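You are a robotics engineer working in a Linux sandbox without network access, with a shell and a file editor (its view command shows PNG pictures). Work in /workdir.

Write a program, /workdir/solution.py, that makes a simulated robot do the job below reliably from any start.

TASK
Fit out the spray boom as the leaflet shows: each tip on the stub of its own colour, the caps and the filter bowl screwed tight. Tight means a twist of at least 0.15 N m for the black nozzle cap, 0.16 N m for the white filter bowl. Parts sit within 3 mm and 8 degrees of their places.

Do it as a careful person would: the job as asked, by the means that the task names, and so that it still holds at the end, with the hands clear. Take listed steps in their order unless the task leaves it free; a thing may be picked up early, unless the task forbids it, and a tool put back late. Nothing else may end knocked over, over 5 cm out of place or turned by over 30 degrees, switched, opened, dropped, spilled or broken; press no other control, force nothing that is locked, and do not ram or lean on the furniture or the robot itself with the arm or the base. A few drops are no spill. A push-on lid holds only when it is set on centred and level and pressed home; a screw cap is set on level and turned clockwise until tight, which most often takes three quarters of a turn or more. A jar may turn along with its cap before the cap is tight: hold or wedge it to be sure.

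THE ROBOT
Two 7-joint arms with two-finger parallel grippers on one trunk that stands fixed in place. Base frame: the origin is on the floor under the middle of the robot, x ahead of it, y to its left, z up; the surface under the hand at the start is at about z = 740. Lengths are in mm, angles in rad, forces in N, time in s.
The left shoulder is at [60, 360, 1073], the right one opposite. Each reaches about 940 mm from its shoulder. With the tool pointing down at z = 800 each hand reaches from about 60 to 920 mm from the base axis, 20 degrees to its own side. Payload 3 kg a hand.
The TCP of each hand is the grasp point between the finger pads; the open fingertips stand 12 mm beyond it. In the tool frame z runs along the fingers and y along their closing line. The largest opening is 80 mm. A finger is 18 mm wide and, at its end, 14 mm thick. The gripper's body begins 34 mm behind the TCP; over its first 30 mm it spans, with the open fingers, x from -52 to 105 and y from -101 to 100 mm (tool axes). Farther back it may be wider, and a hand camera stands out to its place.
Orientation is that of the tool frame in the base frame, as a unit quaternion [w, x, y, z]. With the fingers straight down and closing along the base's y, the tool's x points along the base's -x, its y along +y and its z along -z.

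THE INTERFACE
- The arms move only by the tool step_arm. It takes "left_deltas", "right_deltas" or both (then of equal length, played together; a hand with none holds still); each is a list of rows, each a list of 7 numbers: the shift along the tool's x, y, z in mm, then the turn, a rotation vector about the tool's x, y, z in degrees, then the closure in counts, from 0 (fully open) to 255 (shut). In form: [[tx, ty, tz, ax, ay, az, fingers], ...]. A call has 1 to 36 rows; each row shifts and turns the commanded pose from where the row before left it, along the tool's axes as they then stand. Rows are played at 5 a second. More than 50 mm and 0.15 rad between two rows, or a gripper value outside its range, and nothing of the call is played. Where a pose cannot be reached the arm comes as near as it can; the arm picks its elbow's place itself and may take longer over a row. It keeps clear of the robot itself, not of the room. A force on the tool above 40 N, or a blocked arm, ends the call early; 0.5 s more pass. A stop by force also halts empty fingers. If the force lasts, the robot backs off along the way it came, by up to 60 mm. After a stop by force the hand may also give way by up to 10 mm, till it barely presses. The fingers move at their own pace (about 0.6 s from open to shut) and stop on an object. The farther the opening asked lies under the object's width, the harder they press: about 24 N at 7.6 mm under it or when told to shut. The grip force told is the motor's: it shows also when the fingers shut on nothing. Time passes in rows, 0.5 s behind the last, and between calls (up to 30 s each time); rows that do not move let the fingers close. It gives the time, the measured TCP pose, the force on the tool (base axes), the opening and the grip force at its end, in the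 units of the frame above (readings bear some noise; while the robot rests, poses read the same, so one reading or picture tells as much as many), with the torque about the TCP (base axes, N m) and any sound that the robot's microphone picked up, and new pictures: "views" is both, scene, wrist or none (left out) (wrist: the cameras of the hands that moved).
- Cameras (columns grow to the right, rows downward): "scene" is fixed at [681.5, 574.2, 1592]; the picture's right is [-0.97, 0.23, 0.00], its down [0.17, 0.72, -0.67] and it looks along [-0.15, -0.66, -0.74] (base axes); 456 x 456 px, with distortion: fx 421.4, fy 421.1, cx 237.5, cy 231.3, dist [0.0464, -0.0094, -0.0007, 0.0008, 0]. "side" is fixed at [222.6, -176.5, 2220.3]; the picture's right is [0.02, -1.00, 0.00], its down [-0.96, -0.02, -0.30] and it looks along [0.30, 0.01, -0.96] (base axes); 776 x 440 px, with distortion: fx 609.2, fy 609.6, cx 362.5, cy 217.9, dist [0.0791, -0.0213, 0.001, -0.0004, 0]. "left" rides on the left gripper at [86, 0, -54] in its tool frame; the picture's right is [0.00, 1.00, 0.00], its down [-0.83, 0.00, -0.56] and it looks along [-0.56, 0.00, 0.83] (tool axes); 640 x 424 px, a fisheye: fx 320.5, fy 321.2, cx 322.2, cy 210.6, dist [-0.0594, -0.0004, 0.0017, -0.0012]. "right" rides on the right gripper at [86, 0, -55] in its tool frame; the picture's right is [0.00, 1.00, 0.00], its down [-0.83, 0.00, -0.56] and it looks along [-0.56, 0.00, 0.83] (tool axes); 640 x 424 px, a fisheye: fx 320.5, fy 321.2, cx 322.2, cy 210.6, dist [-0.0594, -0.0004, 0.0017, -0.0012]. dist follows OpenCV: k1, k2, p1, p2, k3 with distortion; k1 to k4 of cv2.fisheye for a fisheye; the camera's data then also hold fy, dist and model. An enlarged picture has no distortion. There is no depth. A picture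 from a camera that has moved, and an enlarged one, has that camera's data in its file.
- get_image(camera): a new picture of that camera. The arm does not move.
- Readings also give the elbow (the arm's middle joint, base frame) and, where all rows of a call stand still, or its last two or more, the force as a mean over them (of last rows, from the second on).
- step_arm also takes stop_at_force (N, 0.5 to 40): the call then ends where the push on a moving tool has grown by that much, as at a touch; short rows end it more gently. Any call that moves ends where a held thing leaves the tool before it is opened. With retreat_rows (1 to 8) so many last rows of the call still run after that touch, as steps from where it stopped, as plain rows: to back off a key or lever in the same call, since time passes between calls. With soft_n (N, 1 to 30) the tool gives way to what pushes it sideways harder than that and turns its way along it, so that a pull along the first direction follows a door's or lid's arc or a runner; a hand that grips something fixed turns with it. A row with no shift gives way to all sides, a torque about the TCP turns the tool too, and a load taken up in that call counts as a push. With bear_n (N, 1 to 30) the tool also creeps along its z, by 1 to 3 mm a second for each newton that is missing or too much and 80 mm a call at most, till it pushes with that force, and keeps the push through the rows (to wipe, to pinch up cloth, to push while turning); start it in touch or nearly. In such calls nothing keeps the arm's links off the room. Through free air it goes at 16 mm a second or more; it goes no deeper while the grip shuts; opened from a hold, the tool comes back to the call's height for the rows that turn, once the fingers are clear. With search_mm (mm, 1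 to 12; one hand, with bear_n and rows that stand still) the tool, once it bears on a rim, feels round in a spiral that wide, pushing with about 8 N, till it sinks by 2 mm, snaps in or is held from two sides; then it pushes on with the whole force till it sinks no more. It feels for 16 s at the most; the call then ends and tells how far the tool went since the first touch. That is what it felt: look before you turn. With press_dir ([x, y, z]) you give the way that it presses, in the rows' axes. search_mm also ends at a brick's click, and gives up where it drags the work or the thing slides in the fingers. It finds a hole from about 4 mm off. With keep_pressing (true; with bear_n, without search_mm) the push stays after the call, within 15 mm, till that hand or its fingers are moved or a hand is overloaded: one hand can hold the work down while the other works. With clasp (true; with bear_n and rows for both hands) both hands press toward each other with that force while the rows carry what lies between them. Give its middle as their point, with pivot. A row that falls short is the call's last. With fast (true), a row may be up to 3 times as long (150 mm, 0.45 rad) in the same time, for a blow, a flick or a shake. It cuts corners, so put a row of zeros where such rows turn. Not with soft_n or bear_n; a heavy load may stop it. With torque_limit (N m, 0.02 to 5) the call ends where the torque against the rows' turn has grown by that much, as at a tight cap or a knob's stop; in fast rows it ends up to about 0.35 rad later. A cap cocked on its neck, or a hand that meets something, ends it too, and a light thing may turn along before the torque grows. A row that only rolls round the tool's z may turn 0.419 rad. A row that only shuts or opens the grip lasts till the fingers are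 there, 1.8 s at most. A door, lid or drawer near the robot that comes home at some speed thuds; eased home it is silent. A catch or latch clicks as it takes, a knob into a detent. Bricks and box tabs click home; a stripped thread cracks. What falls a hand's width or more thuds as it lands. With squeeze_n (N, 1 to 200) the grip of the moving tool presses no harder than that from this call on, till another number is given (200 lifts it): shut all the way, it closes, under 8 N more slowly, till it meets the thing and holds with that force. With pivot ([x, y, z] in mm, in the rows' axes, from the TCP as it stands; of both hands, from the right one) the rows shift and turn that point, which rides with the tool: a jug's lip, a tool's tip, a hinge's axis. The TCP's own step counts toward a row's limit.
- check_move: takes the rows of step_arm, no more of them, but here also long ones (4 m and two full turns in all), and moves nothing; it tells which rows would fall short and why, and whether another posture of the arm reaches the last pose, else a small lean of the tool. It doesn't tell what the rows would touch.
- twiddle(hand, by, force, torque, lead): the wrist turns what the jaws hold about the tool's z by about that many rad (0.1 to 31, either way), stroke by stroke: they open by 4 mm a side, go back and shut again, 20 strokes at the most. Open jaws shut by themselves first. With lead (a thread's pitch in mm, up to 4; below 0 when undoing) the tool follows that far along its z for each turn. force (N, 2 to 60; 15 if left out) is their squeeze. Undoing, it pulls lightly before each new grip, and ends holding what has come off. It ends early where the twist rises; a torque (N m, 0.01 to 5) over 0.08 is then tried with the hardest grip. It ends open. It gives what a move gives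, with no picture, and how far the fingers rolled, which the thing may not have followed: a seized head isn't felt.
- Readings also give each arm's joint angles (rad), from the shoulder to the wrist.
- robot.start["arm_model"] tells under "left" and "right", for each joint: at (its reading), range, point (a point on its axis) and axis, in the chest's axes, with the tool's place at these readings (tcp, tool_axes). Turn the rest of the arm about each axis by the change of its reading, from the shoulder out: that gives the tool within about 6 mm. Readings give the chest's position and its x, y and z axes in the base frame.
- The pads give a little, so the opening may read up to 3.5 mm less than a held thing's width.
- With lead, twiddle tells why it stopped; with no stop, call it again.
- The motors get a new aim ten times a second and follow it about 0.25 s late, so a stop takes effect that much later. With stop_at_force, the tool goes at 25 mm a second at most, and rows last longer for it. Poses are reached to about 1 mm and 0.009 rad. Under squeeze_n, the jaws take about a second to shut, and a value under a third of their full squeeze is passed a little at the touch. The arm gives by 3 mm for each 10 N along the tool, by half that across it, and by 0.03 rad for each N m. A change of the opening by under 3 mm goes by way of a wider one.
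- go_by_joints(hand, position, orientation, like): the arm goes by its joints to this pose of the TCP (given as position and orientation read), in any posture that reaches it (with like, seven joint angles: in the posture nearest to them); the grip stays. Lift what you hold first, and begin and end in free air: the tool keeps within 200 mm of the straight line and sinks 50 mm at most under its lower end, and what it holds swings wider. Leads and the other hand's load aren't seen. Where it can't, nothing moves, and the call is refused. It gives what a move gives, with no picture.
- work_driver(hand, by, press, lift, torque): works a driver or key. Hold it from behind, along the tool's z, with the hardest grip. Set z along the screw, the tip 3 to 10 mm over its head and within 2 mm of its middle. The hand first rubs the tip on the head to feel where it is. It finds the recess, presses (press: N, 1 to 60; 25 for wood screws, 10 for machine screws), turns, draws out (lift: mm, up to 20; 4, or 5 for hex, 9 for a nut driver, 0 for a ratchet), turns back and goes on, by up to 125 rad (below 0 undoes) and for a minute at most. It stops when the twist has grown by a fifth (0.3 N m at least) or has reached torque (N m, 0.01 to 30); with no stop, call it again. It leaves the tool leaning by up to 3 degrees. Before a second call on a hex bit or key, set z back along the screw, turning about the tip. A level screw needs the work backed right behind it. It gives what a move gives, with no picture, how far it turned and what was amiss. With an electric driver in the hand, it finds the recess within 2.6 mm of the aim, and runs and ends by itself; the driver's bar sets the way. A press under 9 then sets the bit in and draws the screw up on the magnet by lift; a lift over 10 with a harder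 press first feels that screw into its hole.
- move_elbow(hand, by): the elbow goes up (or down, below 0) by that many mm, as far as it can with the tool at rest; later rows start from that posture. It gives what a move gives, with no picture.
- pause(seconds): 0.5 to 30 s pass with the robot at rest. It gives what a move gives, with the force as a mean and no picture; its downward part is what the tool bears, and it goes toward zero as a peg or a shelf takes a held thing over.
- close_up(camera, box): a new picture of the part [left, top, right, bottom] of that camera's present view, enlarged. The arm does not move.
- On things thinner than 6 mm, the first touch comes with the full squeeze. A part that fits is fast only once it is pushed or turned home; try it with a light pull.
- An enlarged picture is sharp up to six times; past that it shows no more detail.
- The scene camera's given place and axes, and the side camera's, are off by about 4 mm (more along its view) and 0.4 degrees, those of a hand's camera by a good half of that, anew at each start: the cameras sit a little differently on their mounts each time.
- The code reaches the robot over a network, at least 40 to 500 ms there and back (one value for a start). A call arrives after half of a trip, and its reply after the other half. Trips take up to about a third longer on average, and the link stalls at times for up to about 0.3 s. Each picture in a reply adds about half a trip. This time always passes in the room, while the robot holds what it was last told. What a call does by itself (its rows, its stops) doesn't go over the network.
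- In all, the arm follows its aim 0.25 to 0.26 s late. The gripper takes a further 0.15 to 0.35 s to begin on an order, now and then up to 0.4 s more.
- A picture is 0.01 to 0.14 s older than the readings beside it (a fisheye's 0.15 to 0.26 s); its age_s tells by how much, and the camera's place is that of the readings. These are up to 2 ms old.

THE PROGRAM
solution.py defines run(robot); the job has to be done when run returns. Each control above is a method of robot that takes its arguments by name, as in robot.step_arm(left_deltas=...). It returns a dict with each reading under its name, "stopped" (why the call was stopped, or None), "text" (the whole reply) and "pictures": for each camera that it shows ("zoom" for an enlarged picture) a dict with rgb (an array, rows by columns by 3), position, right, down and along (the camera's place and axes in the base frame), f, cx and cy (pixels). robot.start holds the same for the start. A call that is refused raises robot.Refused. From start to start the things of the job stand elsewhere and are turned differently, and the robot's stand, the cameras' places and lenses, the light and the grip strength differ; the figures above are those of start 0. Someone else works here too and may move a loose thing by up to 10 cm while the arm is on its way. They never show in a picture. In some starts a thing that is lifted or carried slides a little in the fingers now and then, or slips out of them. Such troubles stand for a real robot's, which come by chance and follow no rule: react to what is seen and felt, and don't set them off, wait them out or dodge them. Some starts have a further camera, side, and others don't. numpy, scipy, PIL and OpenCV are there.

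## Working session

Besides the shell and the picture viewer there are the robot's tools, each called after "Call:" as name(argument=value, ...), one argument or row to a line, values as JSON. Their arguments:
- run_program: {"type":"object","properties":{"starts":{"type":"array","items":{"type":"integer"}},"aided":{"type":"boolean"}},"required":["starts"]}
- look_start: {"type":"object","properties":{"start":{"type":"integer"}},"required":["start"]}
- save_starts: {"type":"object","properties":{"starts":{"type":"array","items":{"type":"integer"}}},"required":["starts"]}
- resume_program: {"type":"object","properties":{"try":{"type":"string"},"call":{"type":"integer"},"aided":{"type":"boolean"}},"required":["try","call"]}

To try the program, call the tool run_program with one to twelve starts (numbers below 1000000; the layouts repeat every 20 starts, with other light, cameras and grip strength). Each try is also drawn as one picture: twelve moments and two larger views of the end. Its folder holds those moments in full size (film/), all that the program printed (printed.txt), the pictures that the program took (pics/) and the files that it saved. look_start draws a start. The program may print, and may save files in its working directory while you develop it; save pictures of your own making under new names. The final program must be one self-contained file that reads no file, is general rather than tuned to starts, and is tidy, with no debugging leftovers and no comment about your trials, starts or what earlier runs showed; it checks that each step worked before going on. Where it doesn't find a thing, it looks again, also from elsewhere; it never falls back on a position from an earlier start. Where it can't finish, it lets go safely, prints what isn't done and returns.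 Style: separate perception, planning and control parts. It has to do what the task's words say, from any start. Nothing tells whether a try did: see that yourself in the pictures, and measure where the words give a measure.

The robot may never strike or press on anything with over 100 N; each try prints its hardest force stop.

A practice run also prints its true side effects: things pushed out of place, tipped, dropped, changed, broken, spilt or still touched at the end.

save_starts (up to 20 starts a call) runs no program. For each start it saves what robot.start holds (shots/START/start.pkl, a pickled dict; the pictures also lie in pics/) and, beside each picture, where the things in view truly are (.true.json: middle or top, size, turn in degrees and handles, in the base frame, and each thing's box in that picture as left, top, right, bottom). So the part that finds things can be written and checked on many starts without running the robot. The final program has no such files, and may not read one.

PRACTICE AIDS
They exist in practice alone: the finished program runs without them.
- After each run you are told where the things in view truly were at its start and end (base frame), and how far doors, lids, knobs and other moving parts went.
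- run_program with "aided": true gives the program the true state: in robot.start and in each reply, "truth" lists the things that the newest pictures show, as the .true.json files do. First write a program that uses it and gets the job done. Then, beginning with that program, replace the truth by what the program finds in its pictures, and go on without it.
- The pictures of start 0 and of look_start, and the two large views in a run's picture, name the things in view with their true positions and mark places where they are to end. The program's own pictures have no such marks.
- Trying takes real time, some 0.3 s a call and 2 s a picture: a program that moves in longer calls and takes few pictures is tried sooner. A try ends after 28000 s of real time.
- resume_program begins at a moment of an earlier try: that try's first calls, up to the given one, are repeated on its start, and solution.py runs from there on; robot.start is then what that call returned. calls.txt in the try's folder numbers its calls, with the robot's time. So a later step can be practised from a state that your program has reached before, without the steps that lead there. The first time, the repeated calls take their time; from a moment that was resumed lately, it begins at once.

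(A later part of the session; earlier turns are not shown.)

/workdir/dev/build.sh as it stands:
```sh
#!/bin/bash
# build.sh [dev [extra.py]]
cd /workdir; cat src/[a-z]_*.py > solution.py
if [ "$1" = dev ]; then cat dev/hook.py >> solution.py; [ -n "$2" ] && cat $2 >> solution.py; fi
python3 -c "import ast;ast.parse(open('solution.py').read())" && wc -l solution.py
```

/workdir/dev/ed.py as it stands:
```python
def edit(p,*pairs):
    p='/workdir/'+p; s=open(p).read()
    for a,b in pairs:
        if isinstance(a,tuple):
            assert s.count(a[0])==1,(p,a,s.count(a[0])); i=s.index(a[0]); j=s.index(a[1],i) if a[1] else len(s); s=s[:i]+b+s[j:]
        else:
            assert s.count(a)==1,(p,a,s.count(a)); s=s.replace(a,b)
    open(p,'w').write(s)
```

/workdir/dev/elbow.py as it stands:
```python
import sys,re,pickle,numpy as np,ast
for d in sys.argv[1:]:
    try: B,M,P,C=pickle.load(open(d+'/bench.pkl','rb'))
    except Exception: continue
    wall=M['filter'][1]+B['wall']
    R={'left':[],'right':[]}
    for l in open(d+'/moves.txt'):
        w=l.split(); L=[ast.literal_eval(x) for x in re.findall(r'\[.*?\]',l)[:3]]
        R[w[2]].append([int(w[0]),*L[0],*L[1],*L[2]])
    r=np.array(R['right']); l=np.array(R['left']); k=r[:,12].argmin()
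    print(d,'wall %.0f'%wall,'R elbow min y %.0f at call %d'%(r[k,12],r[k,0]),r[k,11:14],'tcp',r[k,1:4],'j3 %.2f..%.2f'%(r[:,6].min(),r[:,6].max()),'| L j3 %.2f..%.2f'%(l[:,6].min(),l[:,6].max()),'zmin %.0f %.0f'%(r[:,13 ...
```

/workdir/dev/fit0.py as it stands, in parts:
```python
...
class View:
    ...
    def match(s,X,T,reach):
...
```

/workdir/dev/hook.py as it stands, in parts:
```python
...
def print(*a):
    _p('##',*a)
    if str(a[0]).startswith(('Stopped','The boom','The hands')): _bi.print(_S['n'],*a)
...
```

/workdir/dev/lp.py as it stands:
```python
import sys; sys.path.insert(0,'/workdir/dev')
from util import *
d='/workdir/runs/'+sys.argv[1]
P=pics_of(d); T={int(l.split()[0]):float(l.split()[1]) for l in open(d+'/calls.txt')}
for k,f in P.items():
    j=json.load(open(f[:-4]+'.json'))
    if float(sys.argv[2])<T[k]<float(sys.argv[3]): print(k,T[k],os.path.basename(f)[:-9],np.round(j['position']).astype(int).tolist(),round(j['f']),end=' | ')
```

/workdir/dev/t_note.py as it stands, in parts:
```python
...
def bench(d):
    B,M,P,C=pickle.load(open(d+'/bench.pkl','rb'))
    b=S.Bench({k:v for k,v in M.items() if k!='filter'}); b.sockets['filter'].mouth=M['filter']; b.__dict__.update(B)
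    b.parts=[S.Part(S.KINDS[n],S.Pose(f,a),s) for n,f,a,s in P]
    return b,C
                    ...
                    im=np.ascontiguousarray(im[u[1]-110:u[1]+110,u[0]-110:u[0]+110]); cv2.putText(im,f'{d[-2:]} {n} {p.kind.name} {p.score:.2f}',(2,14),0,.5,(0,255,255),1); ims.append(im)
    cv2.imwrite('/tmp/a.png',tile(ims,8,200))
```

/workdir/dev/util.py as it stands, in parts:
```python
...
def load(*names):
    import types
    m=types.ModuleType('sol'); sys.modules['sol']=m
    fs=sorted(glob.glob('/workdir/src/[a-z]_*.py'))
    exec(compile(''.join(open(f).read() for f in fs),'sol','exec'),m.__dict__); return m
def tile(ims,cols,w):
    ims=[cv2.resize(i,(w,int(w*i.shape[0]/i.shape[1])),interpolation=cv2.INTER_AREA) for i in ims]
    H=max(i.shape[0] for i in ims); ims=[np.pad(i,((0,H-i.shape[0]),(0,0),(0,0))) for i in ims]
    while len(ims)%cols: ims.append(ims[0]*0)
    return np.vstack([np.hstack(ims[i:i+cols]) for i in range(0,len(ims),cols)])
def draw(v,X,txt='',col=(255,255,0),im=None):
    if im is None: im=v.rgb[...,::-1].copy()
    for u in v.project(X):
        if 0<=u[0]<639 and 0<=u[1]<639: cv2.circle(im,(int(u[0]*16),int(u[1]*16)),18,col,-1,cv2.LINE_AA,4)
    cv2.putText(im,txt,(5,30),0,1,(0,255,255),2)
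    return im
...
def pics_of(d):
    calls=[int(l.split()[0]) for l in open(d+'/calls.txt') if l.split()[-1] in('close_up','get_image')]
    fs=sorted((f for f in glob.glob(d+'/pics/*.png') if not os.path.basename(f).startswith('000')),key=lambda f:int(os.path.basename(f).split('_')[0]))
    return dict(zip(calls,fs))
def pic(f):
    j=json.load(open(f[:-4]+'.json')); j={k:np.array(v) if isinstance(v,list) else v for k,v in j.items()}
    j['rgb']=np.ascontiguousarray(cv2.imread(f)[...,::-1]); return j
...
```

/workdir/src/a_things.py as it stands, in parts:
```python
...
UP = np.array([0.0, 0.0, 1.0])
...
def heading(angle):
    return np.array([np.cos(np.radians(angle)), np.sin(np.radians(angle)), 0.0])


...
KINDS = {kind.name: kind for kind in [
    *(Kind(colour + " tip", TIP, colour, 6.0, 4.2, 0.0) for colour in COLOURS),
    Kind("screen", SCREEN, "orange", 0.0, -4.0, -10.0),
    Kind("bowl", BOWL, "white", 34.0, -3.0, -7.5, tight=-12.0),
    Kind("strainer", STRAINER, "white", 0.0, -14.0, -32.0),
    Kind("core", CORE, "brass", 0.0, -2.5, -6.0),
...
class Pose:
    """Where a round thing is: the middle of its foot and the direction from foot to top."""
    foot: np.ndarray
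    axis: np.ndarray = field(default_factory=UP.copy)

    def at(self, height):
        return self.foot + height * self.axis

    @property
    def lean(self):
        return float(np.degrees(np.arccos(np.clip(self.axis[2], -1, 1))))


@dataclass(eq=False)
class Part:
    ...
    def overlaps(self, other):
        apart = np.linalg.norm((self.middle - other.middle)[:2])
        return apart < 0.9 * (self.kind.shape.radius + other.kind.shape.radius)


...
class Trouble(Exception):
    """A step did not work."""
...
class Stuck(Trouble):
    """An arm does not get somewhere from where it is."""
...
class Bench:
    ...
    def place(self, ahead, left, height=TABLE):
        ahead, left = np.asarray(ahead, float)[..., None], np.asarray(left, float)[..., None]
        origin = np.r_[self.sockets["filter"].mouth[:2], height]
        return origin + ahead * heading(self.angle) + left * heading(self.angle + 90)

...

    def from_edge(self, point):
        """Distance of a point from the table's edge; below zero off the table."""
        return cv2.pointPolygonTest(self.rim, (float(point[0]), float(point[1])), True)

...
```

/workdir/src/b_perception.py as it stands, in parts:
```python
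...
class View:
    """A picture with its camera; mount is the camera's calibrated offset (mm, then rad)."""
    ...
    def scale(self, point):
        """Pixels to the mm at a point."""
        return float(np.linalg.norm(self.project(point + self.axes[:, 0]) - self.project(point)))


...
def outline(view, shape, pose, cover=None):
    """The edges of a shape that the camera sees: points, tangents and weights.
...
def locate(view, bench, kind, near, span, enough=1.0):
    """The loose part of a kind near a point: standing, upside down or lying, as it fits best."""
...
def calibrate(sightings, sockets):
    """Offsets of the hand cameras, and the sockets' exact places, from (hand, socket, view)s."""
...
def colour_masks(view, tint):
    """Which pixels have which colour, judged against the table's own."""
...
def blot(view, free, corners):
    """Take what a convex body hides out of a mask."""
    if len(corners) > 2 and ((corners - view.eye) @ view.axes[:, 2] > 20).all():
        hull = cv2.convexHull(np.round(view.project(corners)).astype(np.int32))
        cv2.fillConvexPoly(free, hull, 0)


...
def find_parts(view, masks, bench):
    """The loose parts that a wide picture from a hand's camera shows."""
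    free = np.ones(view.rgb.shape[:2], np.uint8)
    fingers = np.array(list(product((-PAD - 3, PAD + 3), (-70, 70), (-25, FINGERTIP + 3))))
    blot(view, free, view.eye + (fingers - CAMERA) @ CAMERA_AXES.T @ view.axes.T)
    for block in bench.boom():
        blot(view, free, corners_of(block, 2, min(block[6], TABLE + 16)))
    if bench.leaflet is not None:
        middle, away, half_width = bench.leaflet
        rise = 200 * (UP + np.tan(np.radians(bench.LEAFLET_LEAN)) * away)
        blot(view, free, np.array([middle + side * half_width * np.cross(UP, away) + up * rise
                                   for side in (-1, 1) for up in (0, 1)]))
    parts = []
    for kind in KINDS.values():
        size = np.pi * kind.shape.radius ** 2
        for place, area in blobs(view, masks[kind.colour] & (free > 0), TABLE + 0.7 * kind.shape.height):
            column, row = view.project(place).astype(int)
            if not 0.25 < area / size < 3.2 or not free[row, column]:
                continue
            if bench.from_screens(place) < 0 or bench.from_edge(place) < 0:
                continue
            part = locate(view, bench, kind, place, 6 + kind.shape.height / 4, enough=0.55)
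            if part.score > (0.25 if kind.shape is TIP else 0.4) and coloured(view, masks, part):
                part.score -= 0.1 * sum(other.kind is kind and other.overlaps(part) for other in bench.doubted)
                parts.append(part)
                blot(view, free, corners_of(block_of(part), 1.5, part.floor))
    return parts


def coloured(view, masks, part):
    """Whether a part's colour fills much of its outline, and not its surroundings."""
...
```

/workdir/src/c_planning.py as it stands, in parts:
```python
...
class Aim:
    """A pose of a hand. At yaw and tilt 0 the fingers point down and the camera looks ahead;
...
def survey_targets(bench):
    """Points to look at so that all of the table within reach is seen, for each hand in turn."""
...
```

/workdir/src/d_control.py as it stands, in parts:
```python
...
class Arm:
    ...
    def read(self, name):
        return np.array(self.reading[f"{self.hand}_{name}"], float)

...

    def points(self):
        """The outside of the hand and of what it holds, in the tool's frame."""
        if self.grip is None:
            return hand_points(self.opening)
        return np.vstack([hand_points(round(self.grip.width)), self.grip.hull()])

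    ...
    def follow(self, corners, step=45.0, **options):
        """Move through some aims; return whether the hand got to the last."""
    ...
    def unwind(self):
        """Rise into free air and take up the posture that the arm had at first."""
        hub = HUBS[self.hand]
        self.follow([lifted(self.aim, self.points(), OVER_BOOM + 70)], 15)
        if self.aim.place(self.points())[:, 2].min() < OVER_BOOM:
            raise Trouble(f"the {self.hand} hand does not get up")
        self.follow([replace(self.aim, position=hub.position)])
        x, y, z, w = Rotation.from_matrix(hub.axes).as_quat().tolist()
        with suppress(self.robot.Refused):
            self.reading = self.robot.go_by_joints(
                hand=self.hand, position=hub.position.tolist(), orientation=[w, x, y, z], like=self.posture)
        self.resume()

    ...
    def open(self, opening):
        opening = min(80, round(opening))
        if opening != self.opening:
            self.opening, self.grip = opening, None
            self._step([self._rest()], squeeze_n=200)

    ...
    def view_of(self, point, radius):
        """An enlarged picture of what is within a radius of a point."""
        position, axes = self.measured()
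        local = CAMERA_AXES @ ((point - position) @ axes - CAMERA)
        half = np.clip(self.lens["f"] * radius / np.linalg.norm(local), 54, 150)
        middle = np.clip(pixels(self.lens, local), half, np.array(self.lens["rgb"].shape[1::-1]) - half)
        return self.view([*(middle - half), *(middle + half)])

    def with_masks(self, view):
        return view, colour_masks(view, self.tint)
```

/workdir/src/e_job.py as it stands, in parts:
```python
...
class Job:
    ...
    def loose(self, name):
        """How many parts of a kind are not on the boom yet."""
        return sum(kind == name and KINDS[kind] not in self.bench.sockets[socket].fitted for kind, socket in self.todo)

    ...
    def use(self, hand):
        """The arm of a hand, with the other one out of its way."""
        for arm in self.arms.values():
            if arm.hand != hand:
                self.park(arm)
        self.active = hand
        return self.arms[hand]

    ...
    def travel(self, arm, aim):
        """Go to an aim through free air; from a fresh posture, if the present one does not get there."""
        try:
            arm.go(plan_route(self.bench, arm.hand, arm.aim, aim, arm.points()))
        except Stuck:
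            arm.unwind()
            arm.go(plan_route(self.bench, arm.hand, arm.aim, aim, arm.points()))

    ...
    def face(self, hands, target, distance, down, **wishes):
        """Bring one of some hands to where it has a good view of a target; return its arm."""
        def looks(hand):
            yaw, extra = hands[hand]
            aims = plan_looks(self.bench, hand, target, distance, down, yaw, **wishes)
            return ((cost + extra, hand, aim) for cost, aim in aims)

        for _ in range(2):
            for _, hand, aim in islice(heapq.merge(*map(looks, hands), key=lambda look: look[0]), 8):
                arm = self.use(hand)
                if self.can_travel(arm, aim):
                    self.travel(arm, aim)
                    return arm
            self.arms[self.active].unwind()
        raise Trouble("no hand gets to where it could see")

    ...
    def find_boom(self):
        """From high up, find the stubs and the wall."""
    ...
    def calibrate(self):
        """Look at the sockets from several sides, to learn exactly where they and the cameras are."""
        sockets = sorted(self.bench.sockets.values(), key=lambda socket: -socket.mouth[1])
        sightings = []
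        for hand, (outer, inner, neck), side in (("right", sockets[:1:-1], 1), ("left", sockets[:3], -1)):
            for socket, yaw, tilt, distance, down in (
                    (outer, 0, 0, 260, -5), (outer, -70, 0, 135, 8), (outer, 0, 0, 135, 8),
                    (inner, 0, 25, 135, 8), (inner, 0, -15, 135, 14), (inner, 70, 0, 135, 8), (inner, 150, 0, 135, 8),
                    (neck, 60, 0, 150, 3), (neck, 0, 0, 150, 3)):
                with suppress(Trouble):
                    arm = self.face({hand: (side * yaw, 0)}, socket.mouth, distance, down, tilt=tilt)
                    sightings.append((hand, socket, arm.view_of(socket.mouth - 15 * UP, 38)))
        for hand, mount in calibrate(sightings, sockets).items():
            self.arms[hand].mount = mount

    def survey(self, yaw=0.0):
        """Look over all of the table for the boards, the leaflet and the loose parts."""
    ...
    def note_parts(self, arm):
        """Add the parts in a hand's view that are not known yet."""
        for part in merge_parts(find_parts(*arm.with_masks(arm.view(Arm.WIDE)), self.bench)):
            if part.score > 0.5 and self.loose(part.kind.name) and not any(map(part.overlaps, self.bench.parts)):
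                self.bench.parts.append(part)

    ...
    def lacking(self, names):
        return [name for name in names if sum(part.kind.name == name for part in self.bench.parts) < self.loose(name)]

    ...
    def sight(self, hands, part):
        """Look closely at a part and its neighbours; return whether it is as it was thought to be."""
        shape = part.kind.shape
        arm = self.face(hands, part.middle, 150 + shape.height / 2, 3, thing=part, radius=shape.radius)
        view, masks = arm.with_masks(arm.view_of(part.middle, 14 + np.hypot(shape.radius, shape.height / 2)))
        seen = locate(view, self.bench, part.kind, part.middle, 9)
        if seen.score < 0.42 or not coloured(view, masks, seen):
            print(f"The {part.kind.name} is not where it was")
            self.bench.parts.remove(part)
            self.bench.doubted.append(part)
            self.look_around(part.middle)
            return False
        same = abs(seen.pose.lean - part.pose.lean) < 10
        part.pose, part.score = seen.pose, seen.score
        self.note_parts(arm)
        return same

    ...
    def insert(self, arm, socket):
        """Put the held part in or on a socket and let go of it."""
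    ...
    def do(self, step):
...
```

```bash
cd /workdir; cat > dev/t_col.py <<'E'
import sys; sys.path.insert(0,'dev')
from util import *
S=load()
R={}
for d in sorted(glob.glob('runs/02[036]_start*')):
    try: B,M,_,C=pickle.load(open(d+'/bench.pkl','rb'))
    except Exception: continue
    P=pics_of(d)
    for l in open(d+'/log.txt'):
        m=re.match(r'\[ *(\d+).*\] sight True (\w+) (.*?) \[(.*?)\] lean (\S+) dir (\S+) score (\S+)',l)
        if not m or int(m.group(1))-1 not in P: continue
        k=S.KINDS[m.group(3)]; mid=np.array(m.group(4).split(),float); le,di=np.radians(float(m.group(5))),float(m.group(6))
        ax=np.sin(le)*S.heading(di)+np.cos(le)*S.UP; part=S.Part(k,S.Pose(mid-ax*k.shape.height/2,ax))
        mount,tint=C[m.group(2)]; v=S.View(pic(P[int(m.group(1))-1]),mount); masks=S.colour_masks(v,tint)
        inside=np.ones(v.rgb.shape[:2],np.uint8); S.blot(v,inside,S.outline(v,k.shape,part.pose)[0])
        away=cv2.distanceTransform(inside,cv2.DIST_L2,3)/v.scale(part.middle); mk=masks[k.colour]
        R.setdefault(k.name,[]).append((round(float(mk[away==0].mean()-mk[(away>1.5)&(away<4)].mean()),2),float(m.group(7))))
for k,v in R.items(): print(k,len(v),'colour',sorted(x[0] for x in v)[:8],'score',sorted(x[1] for x in v)[:6])
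E
python3 dev/t_col.py
```

```text
strainer 115 colour [0.31, 0.33, 0.34, 0.34, 0.36, 0.4, 0.4, 0.4] score [0.52, 0.54, 0.54, 0.56, 0.57, 0.6]
core 109 colour [0.5, 0.5, 0.5, 0.52, 0.52, 0.53, 0.54, 0.56] score [0.64, 0.65, 0.67, 0.67, 0.67, 0.67]
red tip 26 colour [0.84, 0.9, 0.9, 0.93, 0.95, 0.95, 0.96, 0.96] score [0.5, 0.83, 0.83, 0.84, 0.84, 0.85]
blue tip 31 colour [0.73, 0.83, 0.84, 0.85, 0.87, 0.96, 0.96, 0.96] score [0.5, 0.54, 0.56, 0.57, 0.68, 0.78]
green tip 39 colour [0.95, 0.95, 0.95, 0.95, 0.95, 0.96, 0.96, 0.96] score [0.78, 0.81, 0.81, 0.82, 0.82, 0.82]
yellow tip 30 colour [0.79, 0.82, 0.85, 0.85, 0.87, 0.87, 0.87, 0.88] score [0.63, 0.81, 0.85, 0.85, 0.85, 0.85]
cap 90 colour [0.43, 0.54, 0.54, 0.54, 0.55, 0.57, 0.57, 0.59] score [0.66, 0.68, 0.68, 0.69, 0.7, 0.7]
screen 20 colour [0.35, 0.35, 0.38, 0.38, 0.38, 0.39, 0.39, 0.39] score [0.73, 0.74, 0.77, 0.8, 0.8, 0.81]
bowl 20 colour [0.39, 0.41, 0.43, 0.45, 0.45, 0.51, 0.53, 0.54] score [0.5, 0.63, 0.64, 0.64, 0.64, 0.65]
```

```bash
cd /workdir; python3 - <<'E'
import sys; sys.path.insert(0,'dev')
from util import *
ims=[]
for d in sorted(glob.glob('runs/02[0-6]_start*')):
    if not os.path.exists(d+'/log.txt'): continue
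    P=pics_of(d)
    for l in open(d+'/log.txt'):
        m=re.match(r'\[ *(\d+).*\] ## The (.*) is not where',l)
        if m and int(m.group(1)) in P:
            im=cv2.imread(P[int(m.group(1))]); cv2.putText(im,d[5:].replace('start','')+' '+m.group(2),(5,50),0,1.6,(0,255,255),3); ims.append(im)
print(len(ims)); cv2.imwrite('/tmp/a.png',tile(ims[:24],6,190))
E
python3 dev/lp.py 027_start47 1230 1340; echo; python3 dev/lp.py 027_start46 330 760
```

```text
644 1247.1 697 [578, 49, 948] 1654 | 647 1251.0 700 [710, -200, 897] 1339 | 648 1251.5 701 [710, -200, 897] 493 | 662 1270.2 716 [558, -86, 904] 808 | 671 1280.1 725 [548, -87, 959] 1211 | 675 1288.3 729 [630, 70, 920] 1115 | 678 1291.1 732 [571, 95, 1051] 493 | 681 1295.2 735 [686, 71, 902] 1099 | 682 1295.7 736 [685, 71, 903] 493 | 692 1310.7 746 [559, -35, 938] 592 | 699 1321.1 754 [545, -32, 968] 1131 | 
223 331.4 255 [520, 439, 1067] 493 | 226 334.4 258 [520, 219, 1068] 493 | 229 337.5 261 [521, 2, 1067] 493 | 232 340.1 264 [637, 2, 1037] 493 | 235 343.2 268 [692, 221, 1066] 493 | 238 346.3 271 [691, 439, 1066] 493 | 242 352.7 275 [331, -218, 1067] 493 | 245 355.7 278 [330, -437, 1067] 493 | 248 358.8 281 [330, -656, 1067] 493 | 251 361.8 285 [521, -657, 1066] 493 | 254 364.8 288 [519, -438, 1066] 493 | 257 367.8 291 [519, -218, 1068] 493 | 260 370.6 294 [691, -216, 1066] 493 | 263 373.5 297 [690, -436, 1068] 493 | 266 376.6 300 [637, -656, 1039] 493 | 269 400.2 304 [724, -138, 858] 1741 | 270 401.2 305 [724, -138, 858] 493 | 284 426.4 320 [683, -96, 1050] 493 | 289 439.4 325 [330, 0, 1067] 493 | 292 442.5 329 [330, 220, 1065] 493 | 295 445.5 332 [330, 441, 1066] 493 | 298 448.5 335 [520, 440, 1065] 493 | 301 451.5 338 [521, 219, 1066] 493 | 304 454.6 341 [520, 2, 1066] 493 | 307 457.2 344 [636, 1, 1038] 493 |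 310 460.2 347 [691, 222, 1068] 493 | 313 463.2 350 [691, 440, 1066] 493 | 317 469.4 355 [332, -219, 1066] 493 | 320 472.5 358 [329, -437, 1066] 493 | 323 475.5 361 [330, -657, 1067] 493 | 326 478.6 364 [521, -655, 1067] 493 | 329 481.6 367 [521, -437, 1067] 493 | 332 484.6 370 [521, -217, 1067] 493 | 335 487.4 373 [691, -216, 1068] 493 | 338 490.5 376 [690, -436, 1068] 493 | 341 493.6 380 [637, -656, 1039] 493 | 344 516.7 383 [708, -90, 858] 1753 | 345 517.6 384 [708, -90, 858] 493 | 355 537.0 395 [391, 37, 783] 1003 | 362 548.2 403 [327, 93, 1053] 493 | 366 557.0 407 [332, 1, 1067] 493 | 369 560.0 410 [331, 221, 1066] 493 | 372 563.0 413 [330, 440, 1067] 493 | 375 566.0 416 [519, 441, 1066] 493 | 378 569.0 419 [521, 221, 1065] 493 | 381 572.1 422 [522, 0, 1066] 493 | 384 574.7 425 [636, 2, 1037] 493 | 387 577.7 429 [690, 220, 1067] 493 | 390 580.7 432 [690, 440, 1067] 493 | 394 586.9 436 [331, -217, 1066] 493 | 397 589.9 439 [330, -438, 1067] 493 | 400 593.0 442 [330, -656, 1066] 493 | 403 596.0 445 [521, -655, 1067] 493 | 406 599.0 448 [520, -438, 1067] 493 | 409 602.0 451 [520, -218, 1067] 493 | 412 604.8 454 [691, -217, 1066] 493 | 415 607.9 457 [690, -437, 1067] 493 | 418 610.9 461 [635, -657, 1039] 493 | 422 640.2 465 [393, 41, 875] 1751 | 423 641.1 466 [393, 41, 875] 493 | 437 665.9 481 [396, 65, 786] 1131 | 446 683.8 491 [387, -32, 881] 1722 | 447 684.7 492 [387, -32, 881] 493 | 456 698.0 501 [567, -260, 919] 1173 | 464 708.4 509 [558, -262, 947] 1544 | 468 722.7 514 [575, 287, 891] 1844 | 469 723.4 515 [575, 287, 891] 493 | 482 740.5 528 [564, 29, 905] 1420 | 492 751.3 538 [566, 28, 935] 1848 | 495 758.9 542 [576, 266, 890] 1839 | 496 759.6 543 [576, 266, 890] 493 | Traceback (most recent call last):
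  File "<stdin>", line 6, in <module>
  File "/workdir/dev/util.py", line 26, in pics_of
    calls=[int(l.split()[0]) for l in open(d+'/calls.txt') if l.split()[-1] in('close_up','get_image')]
                                      ~~~~^^^^^^^^^^^^^^^^
FileNotFoundError: [Errno 2] No such file or directory: 'runs/022_start11/calls.txt'
```

View /tmp/a.png

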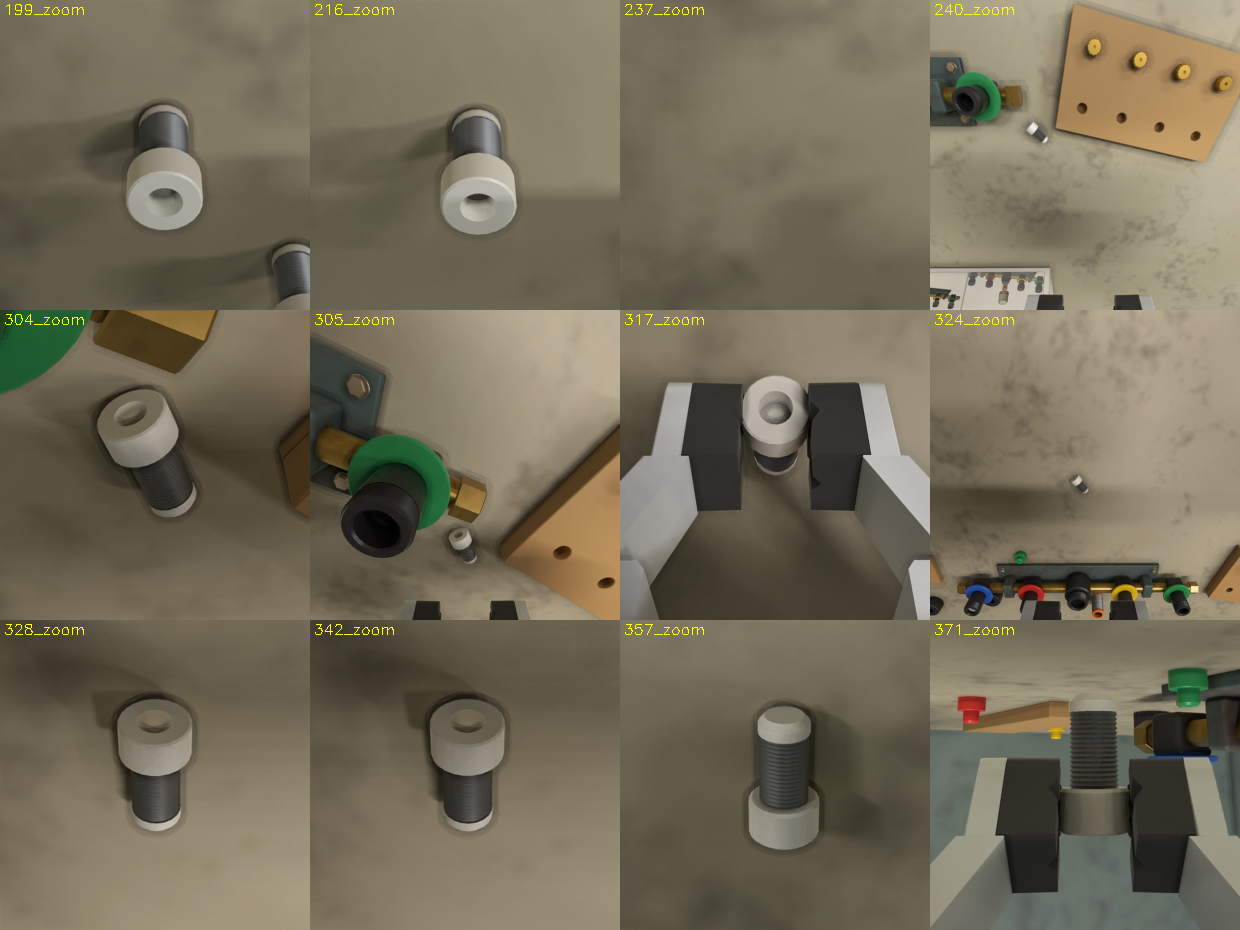

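```bash
cd /workdir; python3 - <<'E'
import sys; sys.path.insert(0,'dev')
from util import *
ims=[]
for d in sorted(glob.glob('runs/02[0-6]_start*')):
    if not os.path.exists(d+'/log.txt') or not os.path.exists(d+'/calls.txt'): continue
    P=pics_of(d)
    for l in open(d+'/log.txt'):
        m=re.match(r'\[ *(\d+).*\] ## The (.*) is not where',l)
        if m and int(m.group(1)) in P:
            im=cv2.imread(P[int(m.group(1))]); cv2.putText(im,d[5:].replace('start','')+' '+m.group(2),(5,50),0,1.6,(0,255,255),3); ims.append(im)
print(len(ims))
ims=ims[:18]
for d,n in (('47',729),('46',304),('46',320),('46',383),('46',403),('46',465)):
    im=cv2.imread(f'runs/027_start{d}/pics/{n}_zoom.png'); cv2.putText(im,f'{d} {n}',(5,50),0,1.6,(0,255,255),3); ims.append(im)
cv2.imwrite('/tmp/a.png',tile(ims,6,200))
E
```

```text
16
```

View /tmp/a.png

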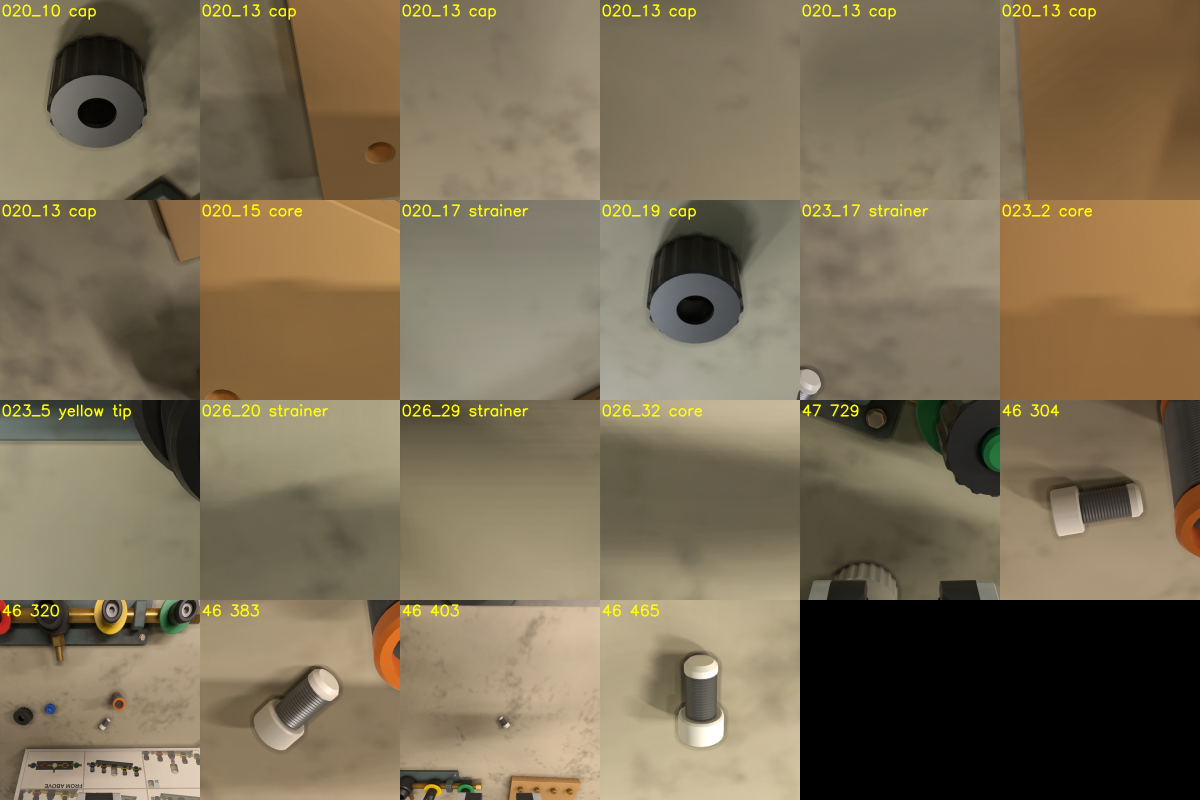

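```bash
cd /workdir; python3 - <<'E'
import sys; sys.path.insert(0,'/workdir/dev')
from ed import edit
edit('src/a_things.py',
("""    def from_edge(self, point):""","""    def doubts(self, part):
        \"\"\"How often a close look has not borne out such a part at such a place.\"\"\"
        return sum(other.kind is part.kind and other.overlaps(part) for other in self.doubted)

    def from_edge(self, point):"""))
edit('src/b_perception.py',
("0.1 * sum(other.kind is kind and other.overlaps(part) for other in bench.doubted)","0.1 * bench.doubts(part)"))
edit('src/d_control.py',
("""    def points(self):""","""    @property
    def wound(self):
        \"\"\"Whether the upper arm has rolled so far that the elbow may swing out to the side.\"\"\"
        return abs(self.read("joint angles")[2]) > 0.8

    def points(self):"""),
("""        self.follow([replace(self.aim, position=hub.position)])
""","""        if self.wound:
            with suppress(self.robot.Refused):
                self.reading = self.robot.move_elbow(hand=self.hand, by=200)
        self.follow([replace(self.aim, position=hub.position)])
"""))
edit('src/e_job.py',
("""from a fresh posture, if the present one does not get there.\"\"\"
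""","""from a fresh posture, if the present one will not do.\"\"\"
        if arm.wound and np.linalg.norm(aim.position - arm.aim.position) > 100:
            arm.unwind()
"""),
("""raise Trouble("no hand gets to where it could see")""","""raise Stuck("no hand gets to where it could see")"""),
("""                with suppress(Trouble):
                    arm = self.face({hand: (side""","""                with suppress(Stuck):
                    arm = self.face({hand: (side"""),
("""            with suppress(Trouble):
                arm = self.face({hand: (yaw, 0)}""","""            with suppress(Stuck):
                arm = self.face({hand: (yaw, 0)}"""),
("""            if part.score > 0.5 and self.loose(part.kind.name) and not any(map(part.overlaps, self.bench.parts)):
""","""            least = 0.35 if self.lacking([part.kind.name]) else 0.5
            if part.score > least and self.loose(part.kind.name) and not any(map(part.overlaps, self.bench.parts)):
"""),
(("""        \"\"\"Look closely at a part and its neighbours;""","""            print(f"The {part.kind.name} is not where it was")"""),
"""        \"\"\"Look closely at a part and its neighbours; return whether it is as it was thought to be.

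        A part that has turned up again where it was doubted is looked at from another side, and
        a clear shape will then do: the hand's shadow can spoil a colour.
        \"\"\"
        shape, doubts = part.kind.shape, self.bench.doubts(part)
        hands = {hand: (yaw + (0, 60, -60)[doubts % 3], extra) for hand, (yaw, extra) in hands.items()}
        arm = self.face(hands, part.middle, 150 + shape.height / 2, 3, thing=part, radius=shape.radius)
        view, masks = arm.with_masks(arm.view_of(part.middle, 14 + np.hypot(shape.radius, shape.height / 2)))
        seen = locate(view, self.bench, part.kind, part.middle, 9)
        if not (seen.score > 0.42 and coloured(view, masks, seen) or seen.score > 0.5 and doubts):
"""))
E
sed -n '/def sight/,/return same/p' src/e_job.py; grep -h -B2 -A0 "catches" runs/026_start*/log.txt | grep -v '^--' | sed 's/stop step_arm stopped in \(row [0-9]*\) (\(.\).*now . /\1 \2 /' | cut -c1-8,26-150 | head -75
```

```text
    def sight(self, hands, part):
        """Look closely at a part and its neighbours; return whether it is as it was thought to be.

        A part that has turned up again where it was doubted is looked at from another side, and
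        a clear shape will then do: the hand's shadow can spoil a colour.
        """
        shape, doubts = part.kind.shape, self.bench.doubts(part)
        hands = {hand: (yaw + (0, 60, -60)[doubts % 3], extra) for hand, (yaw, extra) in hands.items()}
        arm = self.face(hands, part.middle, 150 + shape.height / 2, 3, thing=part, radius=shape.radius)
        view, masks = arm.with_masks(arm.view_of(part.middle, 14 + np.hypot(shape.radius, shape.height / 2)))
        seen = locate(view, self.bench, part.kind, part.middle, 9)
        if not (seen.score > 0.42 and coloured(view, masks, seen) or seen.score > 0.5 and doubts):
            print(f"The {part.kind.name} is not where it was")
            self.bench.parts.remove(part)
            self.bench.doubted.append(part)
            self.look_around(part.middle)
            return False
        same = abs(seen.pose.lean - part.pose.lean) < 10
        part.pose, part.score = seen.pose, seen.score
        self.note_parts(arm)
        return same
[ 244 p ]   held score 0.67 shift [-0.43  0.16 -0.58] turn 0.0 ERR [ 0.12 -0.36  0.82] tilt 0
[ 247 p ]    row 4 r [[0.6, -0.5, 0.4], [0.3, -0.1, -0.4]]
[ 247 p ] ## The core catches on the blue socket
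[ 242 p ]   held score 0.69 shift [-0.01 -0.01 -0.  ] turn 0.0 ERR [ 0.29 -0.51 -0.  ] tilt 1
[ 245 p ]    stop step_arm stopped in row 4 (left hand): the force on the tool changed by as much as was asked; the commanded pose no
[ 245 p ] ## The core catches on the green socket
[ 331 p ]   held score 0.71 shift [-0.    0.31  1.1 ] turn 0.0 ERR [-0.97  0.06  0.5 ] tilt 0
[ 337 p ]    row 3 r [[0.2, 0.2, 0.4], [0.0, -0.7, 0.2]]
[ 337 p ] ## The core catches on the blue socket
[ 340 p ]   held score 0.64 shift [0.04 0.41 0.05] turn 0.0 ERR [-0.78  0.09  0.45] tilt 1
[ 344 p ]    row 3 r [[0.1, 0.6, -0.1], [0.4, -0.3, 0.8]]
[ 344 p ] ## The core catches on the blue socket
[ 347 p ]   held score 0.67 shift [0.06 0.28 0.08] turn 0.0 ERR [-0.67  0.23  0.63] tilt 2
[ 349 p ]    row 4 r [[0.1, 0.7, -0.5], [0.6, -0.1, 0.5]]
[ 349 p ] ## The core catches on the blue socket
[ 292 p ]   picked op 12.7 grip [ 0.2  0.  17.4] pitch -0.1 elbow [ 276.3  362.2 1318.2]
[ 294 p ]   held score 0.72 shift [0.17 0.12 0.18] turn 0.0 ERR [-0.18  0.18  0.08] tilt 0
[ 300 p ] ## The core catches on the green socket
[ 303 p ]   held score 0.73 shift [-0.07  0.06 -0.11] turn 0.0 ERR [-0.19  0.29  0.37] tilt 0
[ 306 p ] ## The core catches on the green socket
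[ 309 p ]   held score 0.74 shift [ 0.07  0.3  -0.01] turn 0.0 ERR [0.46 0.39 0.46] tilt 0
[ 313 p ] ## The core catches on the green socket
[ 316 p ]   held score 0.74 shift [0.18 0.11 0.19] turn 0.0 ERR [-0.27  0.31  0.75] tilt 0
[ 319 p ] ## The core catches on the green socket
[ 741 p1]   held score 0.77 shift [-0.06  0.17 -0.03] turn 0.0 ERR [ 0.75 -0.32  0.18] tilt 0
[ 743 p1]    row 4 r [[0.4, 0.3, 0.5], [-0.3, -0.9, 0.0]]
[ 743 p1] ## The screen catches on the filter socket
[ 279 p ]   held score 0.74 shift [-0.1   0.29 -0.23] turn 0.0 ERR [-0.32  0.07  0.17] tilt 0
[ 282 p ]    stop step_arm stopped in row 5 (left hand): the force on the tool changed by as much as was asked; the commanded pose no
[ 282 p ] ## The core catches on the green socket
[ 319 p ]   held score 0.73 shift [0.3  0.34 0.26] turn 0.0 ERR [-0.16  0.07  0.26] tilt 0
[ 326 p ]    stop step_arm stopped in row 5 (left hand): the force on the tool changed by as much as was asked; the commanded pose no
[ 326 p ] ## The core catches on the yellow socket
[ 361 p ]   held score 0.71 shift [0.1  0.23 0.05] turn 0.0 ERR [-0.33  0.51 -0.25] tilt 0
[ 368 p ]    stop step_arm stopped in row 4 (left hand): the force on the tool changed by as much as was asked; the commanded pose no
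[ 368 p ] ## The core catches on the red socket
[ 371 p ]   held score 0.75 shift [ 0.14 -0.09  0.22] turn 0.0 ERR [ 0.09 -0.06  0.47] tilt 0
[ 373 p ] ## The core catches on the red socket
[ 376 p ]   held score 0.72 shift [-0.05  0.21 -0.13] turn 0.0 ERR [ 0.22 -0.16 -0.46] tilt 1
[ 381 p ]    stop step_arm stopped in row 3 (left hand): the force on the tool changed by as much as was asked; the commanded pose no
[ 381 p ] ## The core catches on the red socket
[ 734 p1]   held score 0.75 shift [-0.28  0.09 -0.44] turn 0.0 ERR [ 0.08 -0.33 -0.14] tilt 0
[ 736 p1]    stop step_arm stopped in row 4 (left hand): the force on the tool changed by as much as was asked; the commanded pose no
[ 736 p1] ## The screen catches on the filter socket
[ 314 p ]   held score 0.67 shift [0.24 0.21 0.37] turn 0.0 ERR [-0.62  0.52  0.47] tilt 0
[ 320 p ]    row 4 r [[-0.5, 0.2, 0.0], [-1.0, -0.4, 0.6]]
[ 320 p ] ## The core catches on the blue socket
[ 575 p1]   held score 0.73 shift [-0.09  0.24 -0.05] turn 0.0 
[ 577 p1]    stop step_arm stopped in row 11 (right hand): the force on the tool changed by as much as was asked; the commanded pose 
[ 577 p1] ## The cap catches on the green socket
[ 282 p ]   held score 0.71 shift [ 0.17 -0.12  0.47] turn 0.0 ERR [-0.23  0.08  0.56] tilt 0
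[ 289 p ]    stop step_arm stopped in row 4 (left hand): the force on the tool changed by as much as was asked; the commanded pose no
[ 289 p ] ## The core catches on the red socket
```

```bash
cd /workdir; cat > dev/x_low.py <<'E'

def _run(robot):
    job=Job(robot); job.find_boom(); job.calibrate(); arm=job.use('left'); out=[]
    for p,yaw,tilt,at in (((545,105,806),0,-42,(600,105,770)),((545,55,806),0,-42,(600,55,770)),((535,-60,806),0,-42,(600,-60,770)),((600,185,815),-90,-40,(600,125,770)),((640,150,815),-130,-38,(600,105,770)),((560,150,812),-45,-40,(600,105,770)),((640,10,850),-120,-30,(620,-60,770))):
        try:
            job.travel(arm,Aim(np.array(p,float),yaw,tilt))
            v=arm.view_of(np.array(at,float),55); out.append((v.picture,arm.mount))
        except Trouble as t: print(t)
    _pk.dump(out,open('low.pkl','wb'))
    arm.unwind()
    for k in range(9):
        if k==0: job.survey()
        for hand,target in survey_targets(job.bench):
            try: job.face({hand:(0,0)},target,355,-11)
            except Trouble as t: print('T',t)
        b=np.array([767.,-97,765])
        job.face({'right':(-13,0)},b,175,3); job.face({'right':(0,0)},b*[1,1,0]+740*UP,340,-11)
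        print('round',k,*[(a.read('elbow').round().tolist(),a.read('joint angles').round(2).tolist()) for a in job.arms.values()])
E
dev/build.sh dev dev/x_low.py
```

```text
1913 solution.py
```

Call:
run_program(
  starts=[41],
)

```text
start 41: the program ran to its end; ended at 781 s after 537 calls; force stops 0; side effects: none; picture: runs/029_start41/film.png
truly, at the start (base frame, mm): white nozzle strainer middle [706.0, 213.0, 753.0], turned 171.0 degrees; brass swirl core middle [589.0, 356.0, 766.0], turned -103.0 degrees; green nozzle tip middle [549.0, -156.0, 748.0], turned 171.0 degrees; white nozzle strainer middle [424.0, 271.0, 753.0], turned 136.0 degrees; brass swirl core middle [578.0, 311.0, 766.0], turned -103.0 degrees; yellow nozzle tip middle [648.0, -494.0, 748.0], turned 6.0 degrees; white nozzle strainer middle [734.0, -141.0, 753.0], turned -20.0 degrees; brass swirl core middle [568.0, 266.0, 766.0], turned -103.0 degrees; red nozzle tip middle [493.0, -316.0, 748.0], turned 148.0 degrees; white nozzle strainer middle [744.0, 243.0, 753.0], turned 29.0 degrees; brass swirl core middle [558.0, 221.0, 766.0], turned -103.0 degrees; blue nozzle tip middle [772.0, -257.0, 748.0], turned -133.0 degrees; orange filter screen middle [650.0, -25.0, 762.0], turned -123.0 degrees; black nozzle cap middle [688.0, -139.0, 751.0], turned 18.0 degrees; black nozzle cap middle [782.0, -369.0, 751.0], turned -26.0 degrees; black nozzle cap middle [665.0, -342.0, 751.0], turned -40.0 degrees
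truly, at the end (base frame, mm): white nozzle strainer middle [706.0, 213.0, 753.0], turned 171.0 degrees; brass swirl core middle [589.0, 356.0, 766.0], turned -103.0 degrees; green nozzle tip middle [549.0, -156.0, 748.0], turned 171.0 degrees; white nozzle strainer middle [424.0, 271.0, 753.0], turned 136.0 degrees; brass swirl core middle [578.0, 311.0, 766.0], turned -103.0 degrees; yellow nozzle tip middle [648.0, -494.0, 748.0], turned 6.0 degrees; white nozzle strainer middle [734.0, -141.0, 753.0], turned -20.0 degrees; brass swirl core middle [568.0, 266.0, 766.0], turned -103.0 degrees; red nozzle tip middle [493.0, -316.0, 748.0], turned 148.0 degrees; white nozzle strainer middle [744.0, 243.0, 753.0], turned 29.0 degrees; brass swirl core middle [558.0, 221.0, 766.0], turned -103.0 degrees; blue nozzle tip middle [772.0, -257.0, 748.0], turned -133.0 degrees; orange filter screen middle [650.0, -25.0, 762.0], turned -123.0 degrees; black nozzle cap middle [688.0, -139.0, 751.0], turned 18.0 degrees; black nozzle cap middle [782.0, -369.0, 751.0], turned -26.0 degrees; black nozzle cap middle [665.0, -342.0, 751.0], turned -40.0 degrees
end 537 calls 49 pics 781 s 668 real 38 cpu 313 MB
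```

```bash
cd /workdir; python3 dev/elbow.py runs/029_start41; grep -E "unw|stop|## T" runs/029_start41/log.txt | cut -c1-150; grep move_elbow runs/029_start41/moves.txt | cut -c1-250; cat > dev/t_low.py <<'E'
import sys; sys.path.insert(0,'dev')
from util import *
S=load()
L=pickle.load(open('runs/029_start41/low.pkl','rb')); ims=[]
def box(c,h):
    P=[]
    for a in range(3):
        for s in S.product((-1,1),repeat=2):
            for t in np.linspace(-1,1,14):
                v=list(s); v.insert(a,t); P.append(np.array(c)+np.array(v)*h)
    return np.array(P)
for p,m in L:
    v=S.View(p,m); im=v.rgb[...,::-1].copy()
    im=(255*(im/255.)**0.6).astype(np.uint8)
    if len(sys.argv)>1:
        for c,h in eval(sys.argv[1]): draw(v,box(c,h),im=im)
    ims.append(im)
cv2.imwrite('/tmp/a.png',tile(ims[:6],3,460))
E
python3 dev/t_low.py
```

```text
runs/029_start41 wall -682 R elbow min y -461 at call 450 [ -37.6 -461.1 1368.2] tcp [ 400.8 -380.7  999.3] j3 -0.85..0.67 | L j3 -1.35..0.96 zmin 1212 1180
[  68 p 26     90s   130r]   unwinding [545.2  54.9 805.7] yaw 0 tilt -42 [ 1.62  0.98 -1.05  2.35 -0.57 -0.36  1.62]
[  72 p 26     99s   138r] ## unwound left [ 479.8  149.4 1000.1] yaw 0 tilt -0 [ 0.45 -0.14  0.02  2.43  0.    0.85  0.47]
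[  74 p 27    102s   143r]   unwinding [534.8 -60.2 806.3] yaw 0 tilt -42 [ 1.49  0.82 -0.82  2.04 -1.08  0.03  2.07]
[  78 p 27    111s   150r] ## unwound left [ 480.2  149.6 1000.1] yaw -0 tilt -0 [ 0.43 -0.14  0.04  2.43  0.01  0.85  0.46]
[  86 p 31    127s   169r]   unwinding [640.2  10.  850.1] yaw -120 tilt -30 [ 0.19  0.74  0.3   1.64  0.41  0.89 -1.96]
[  89 p 31    135s   173r] ## unwound left [480.1 149.6 999.9] yaw 0 tilt 0 [ 0.37 -0.14  0.09  2.43  0.02  0.85  0.45]
[ 317 p 49    457s   450r]   unwinding [ 416.4   43.3 1012. ] yaw 0 tilt 0 [-0.25 -0.24  0.96  2.38  0.24  0.91  0.54]
[ 321 p 49    462s   453r] ## unwound left [ 480.1  150.3 1000.2] yaw 0 tilt 0 [ 0.41 -0.14  0.06  2.43  0.01  0.85  0.46]
[ 344 p 49    494s   476r]   unwinding [ 415.9 -552.3 1011.9] yaw 0 tilt 0 [ 0.32 -0.51 -0.81  2.6  -0.44  0.96 -0.15]
[ 348 p 49    500s   479r] ## unwound right [ 479.7 -149.7  999.6] yaw 0 tilt 0 [ 0.39 -0.14  0.07  2.43  0.02  0.85  0.45]
[ 476 p 49    689s   608r]   unwinding [ 416.3 -552.  1011.6] yaw 0 tilt 0 [ 0.37 -0.53 -0.85  2.59 -0.48  0.98 -0.12]
[ 480 p 49    696s   612r] ## unwound right [ 480.3 -149.5 1000.2] yaw 0 tilt 0 [ 0.24 -0.14  0.22  2.42  0.04  0.86  0.43]
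70 move_elbow left 0 [545.0, 54.7, 957.2] [1.421, 0.204, -0.909, 2.335, -1.37, 0.215, 1.868] [143.0, 257.3, 1368.9] 80.1 [-0.02, 0.01, 0.0] left hand out of reach, approached as far as the arm can: row 1
76 move_elbow left 0 [534.5, -59.3, 957.3] [1.508, 0.377, -0.801, 2.161, -0.937, 0.297, 1.667] [129.6, 193.6, 1345.9] 80.1 [-0.01, 0.03, -0.01] left hand out of reach, approached as far as the arm can: row 1
319 move_elbow left 0 [416.2, 43.3, 1012.9] [0.159, -0.162, 0.56, 2.388, 0.11, 0.895, 0.642] [72.7, 311.5, 1394.6] 80.1 [0.02, -0.03, 0.03] left hand out of reach, approached as far as the arm can: row 1
346 move_elbow right 0 [415.6, -552.8, 1012.1] [0.014, -0.407, -0.51, 2.608, -0.248, 0.906, -0.304] [1.9, -400.8, 1392.8] 80.0 [-0.01, -0.01, 0.0] right hand out of reach, approached as far as the arm can: row 1
478 move_elbow right 0 [416.5, -551.7, 1011.1] [-0.271, -0.363, -0.223, 2.611, -0.101, 0.888, -0.414] [20.1, -367.2, 1397.0] 80.0 [0.02, -0.02, 0.02] right hand out of reach, approached as far as the arm can: row 1
```

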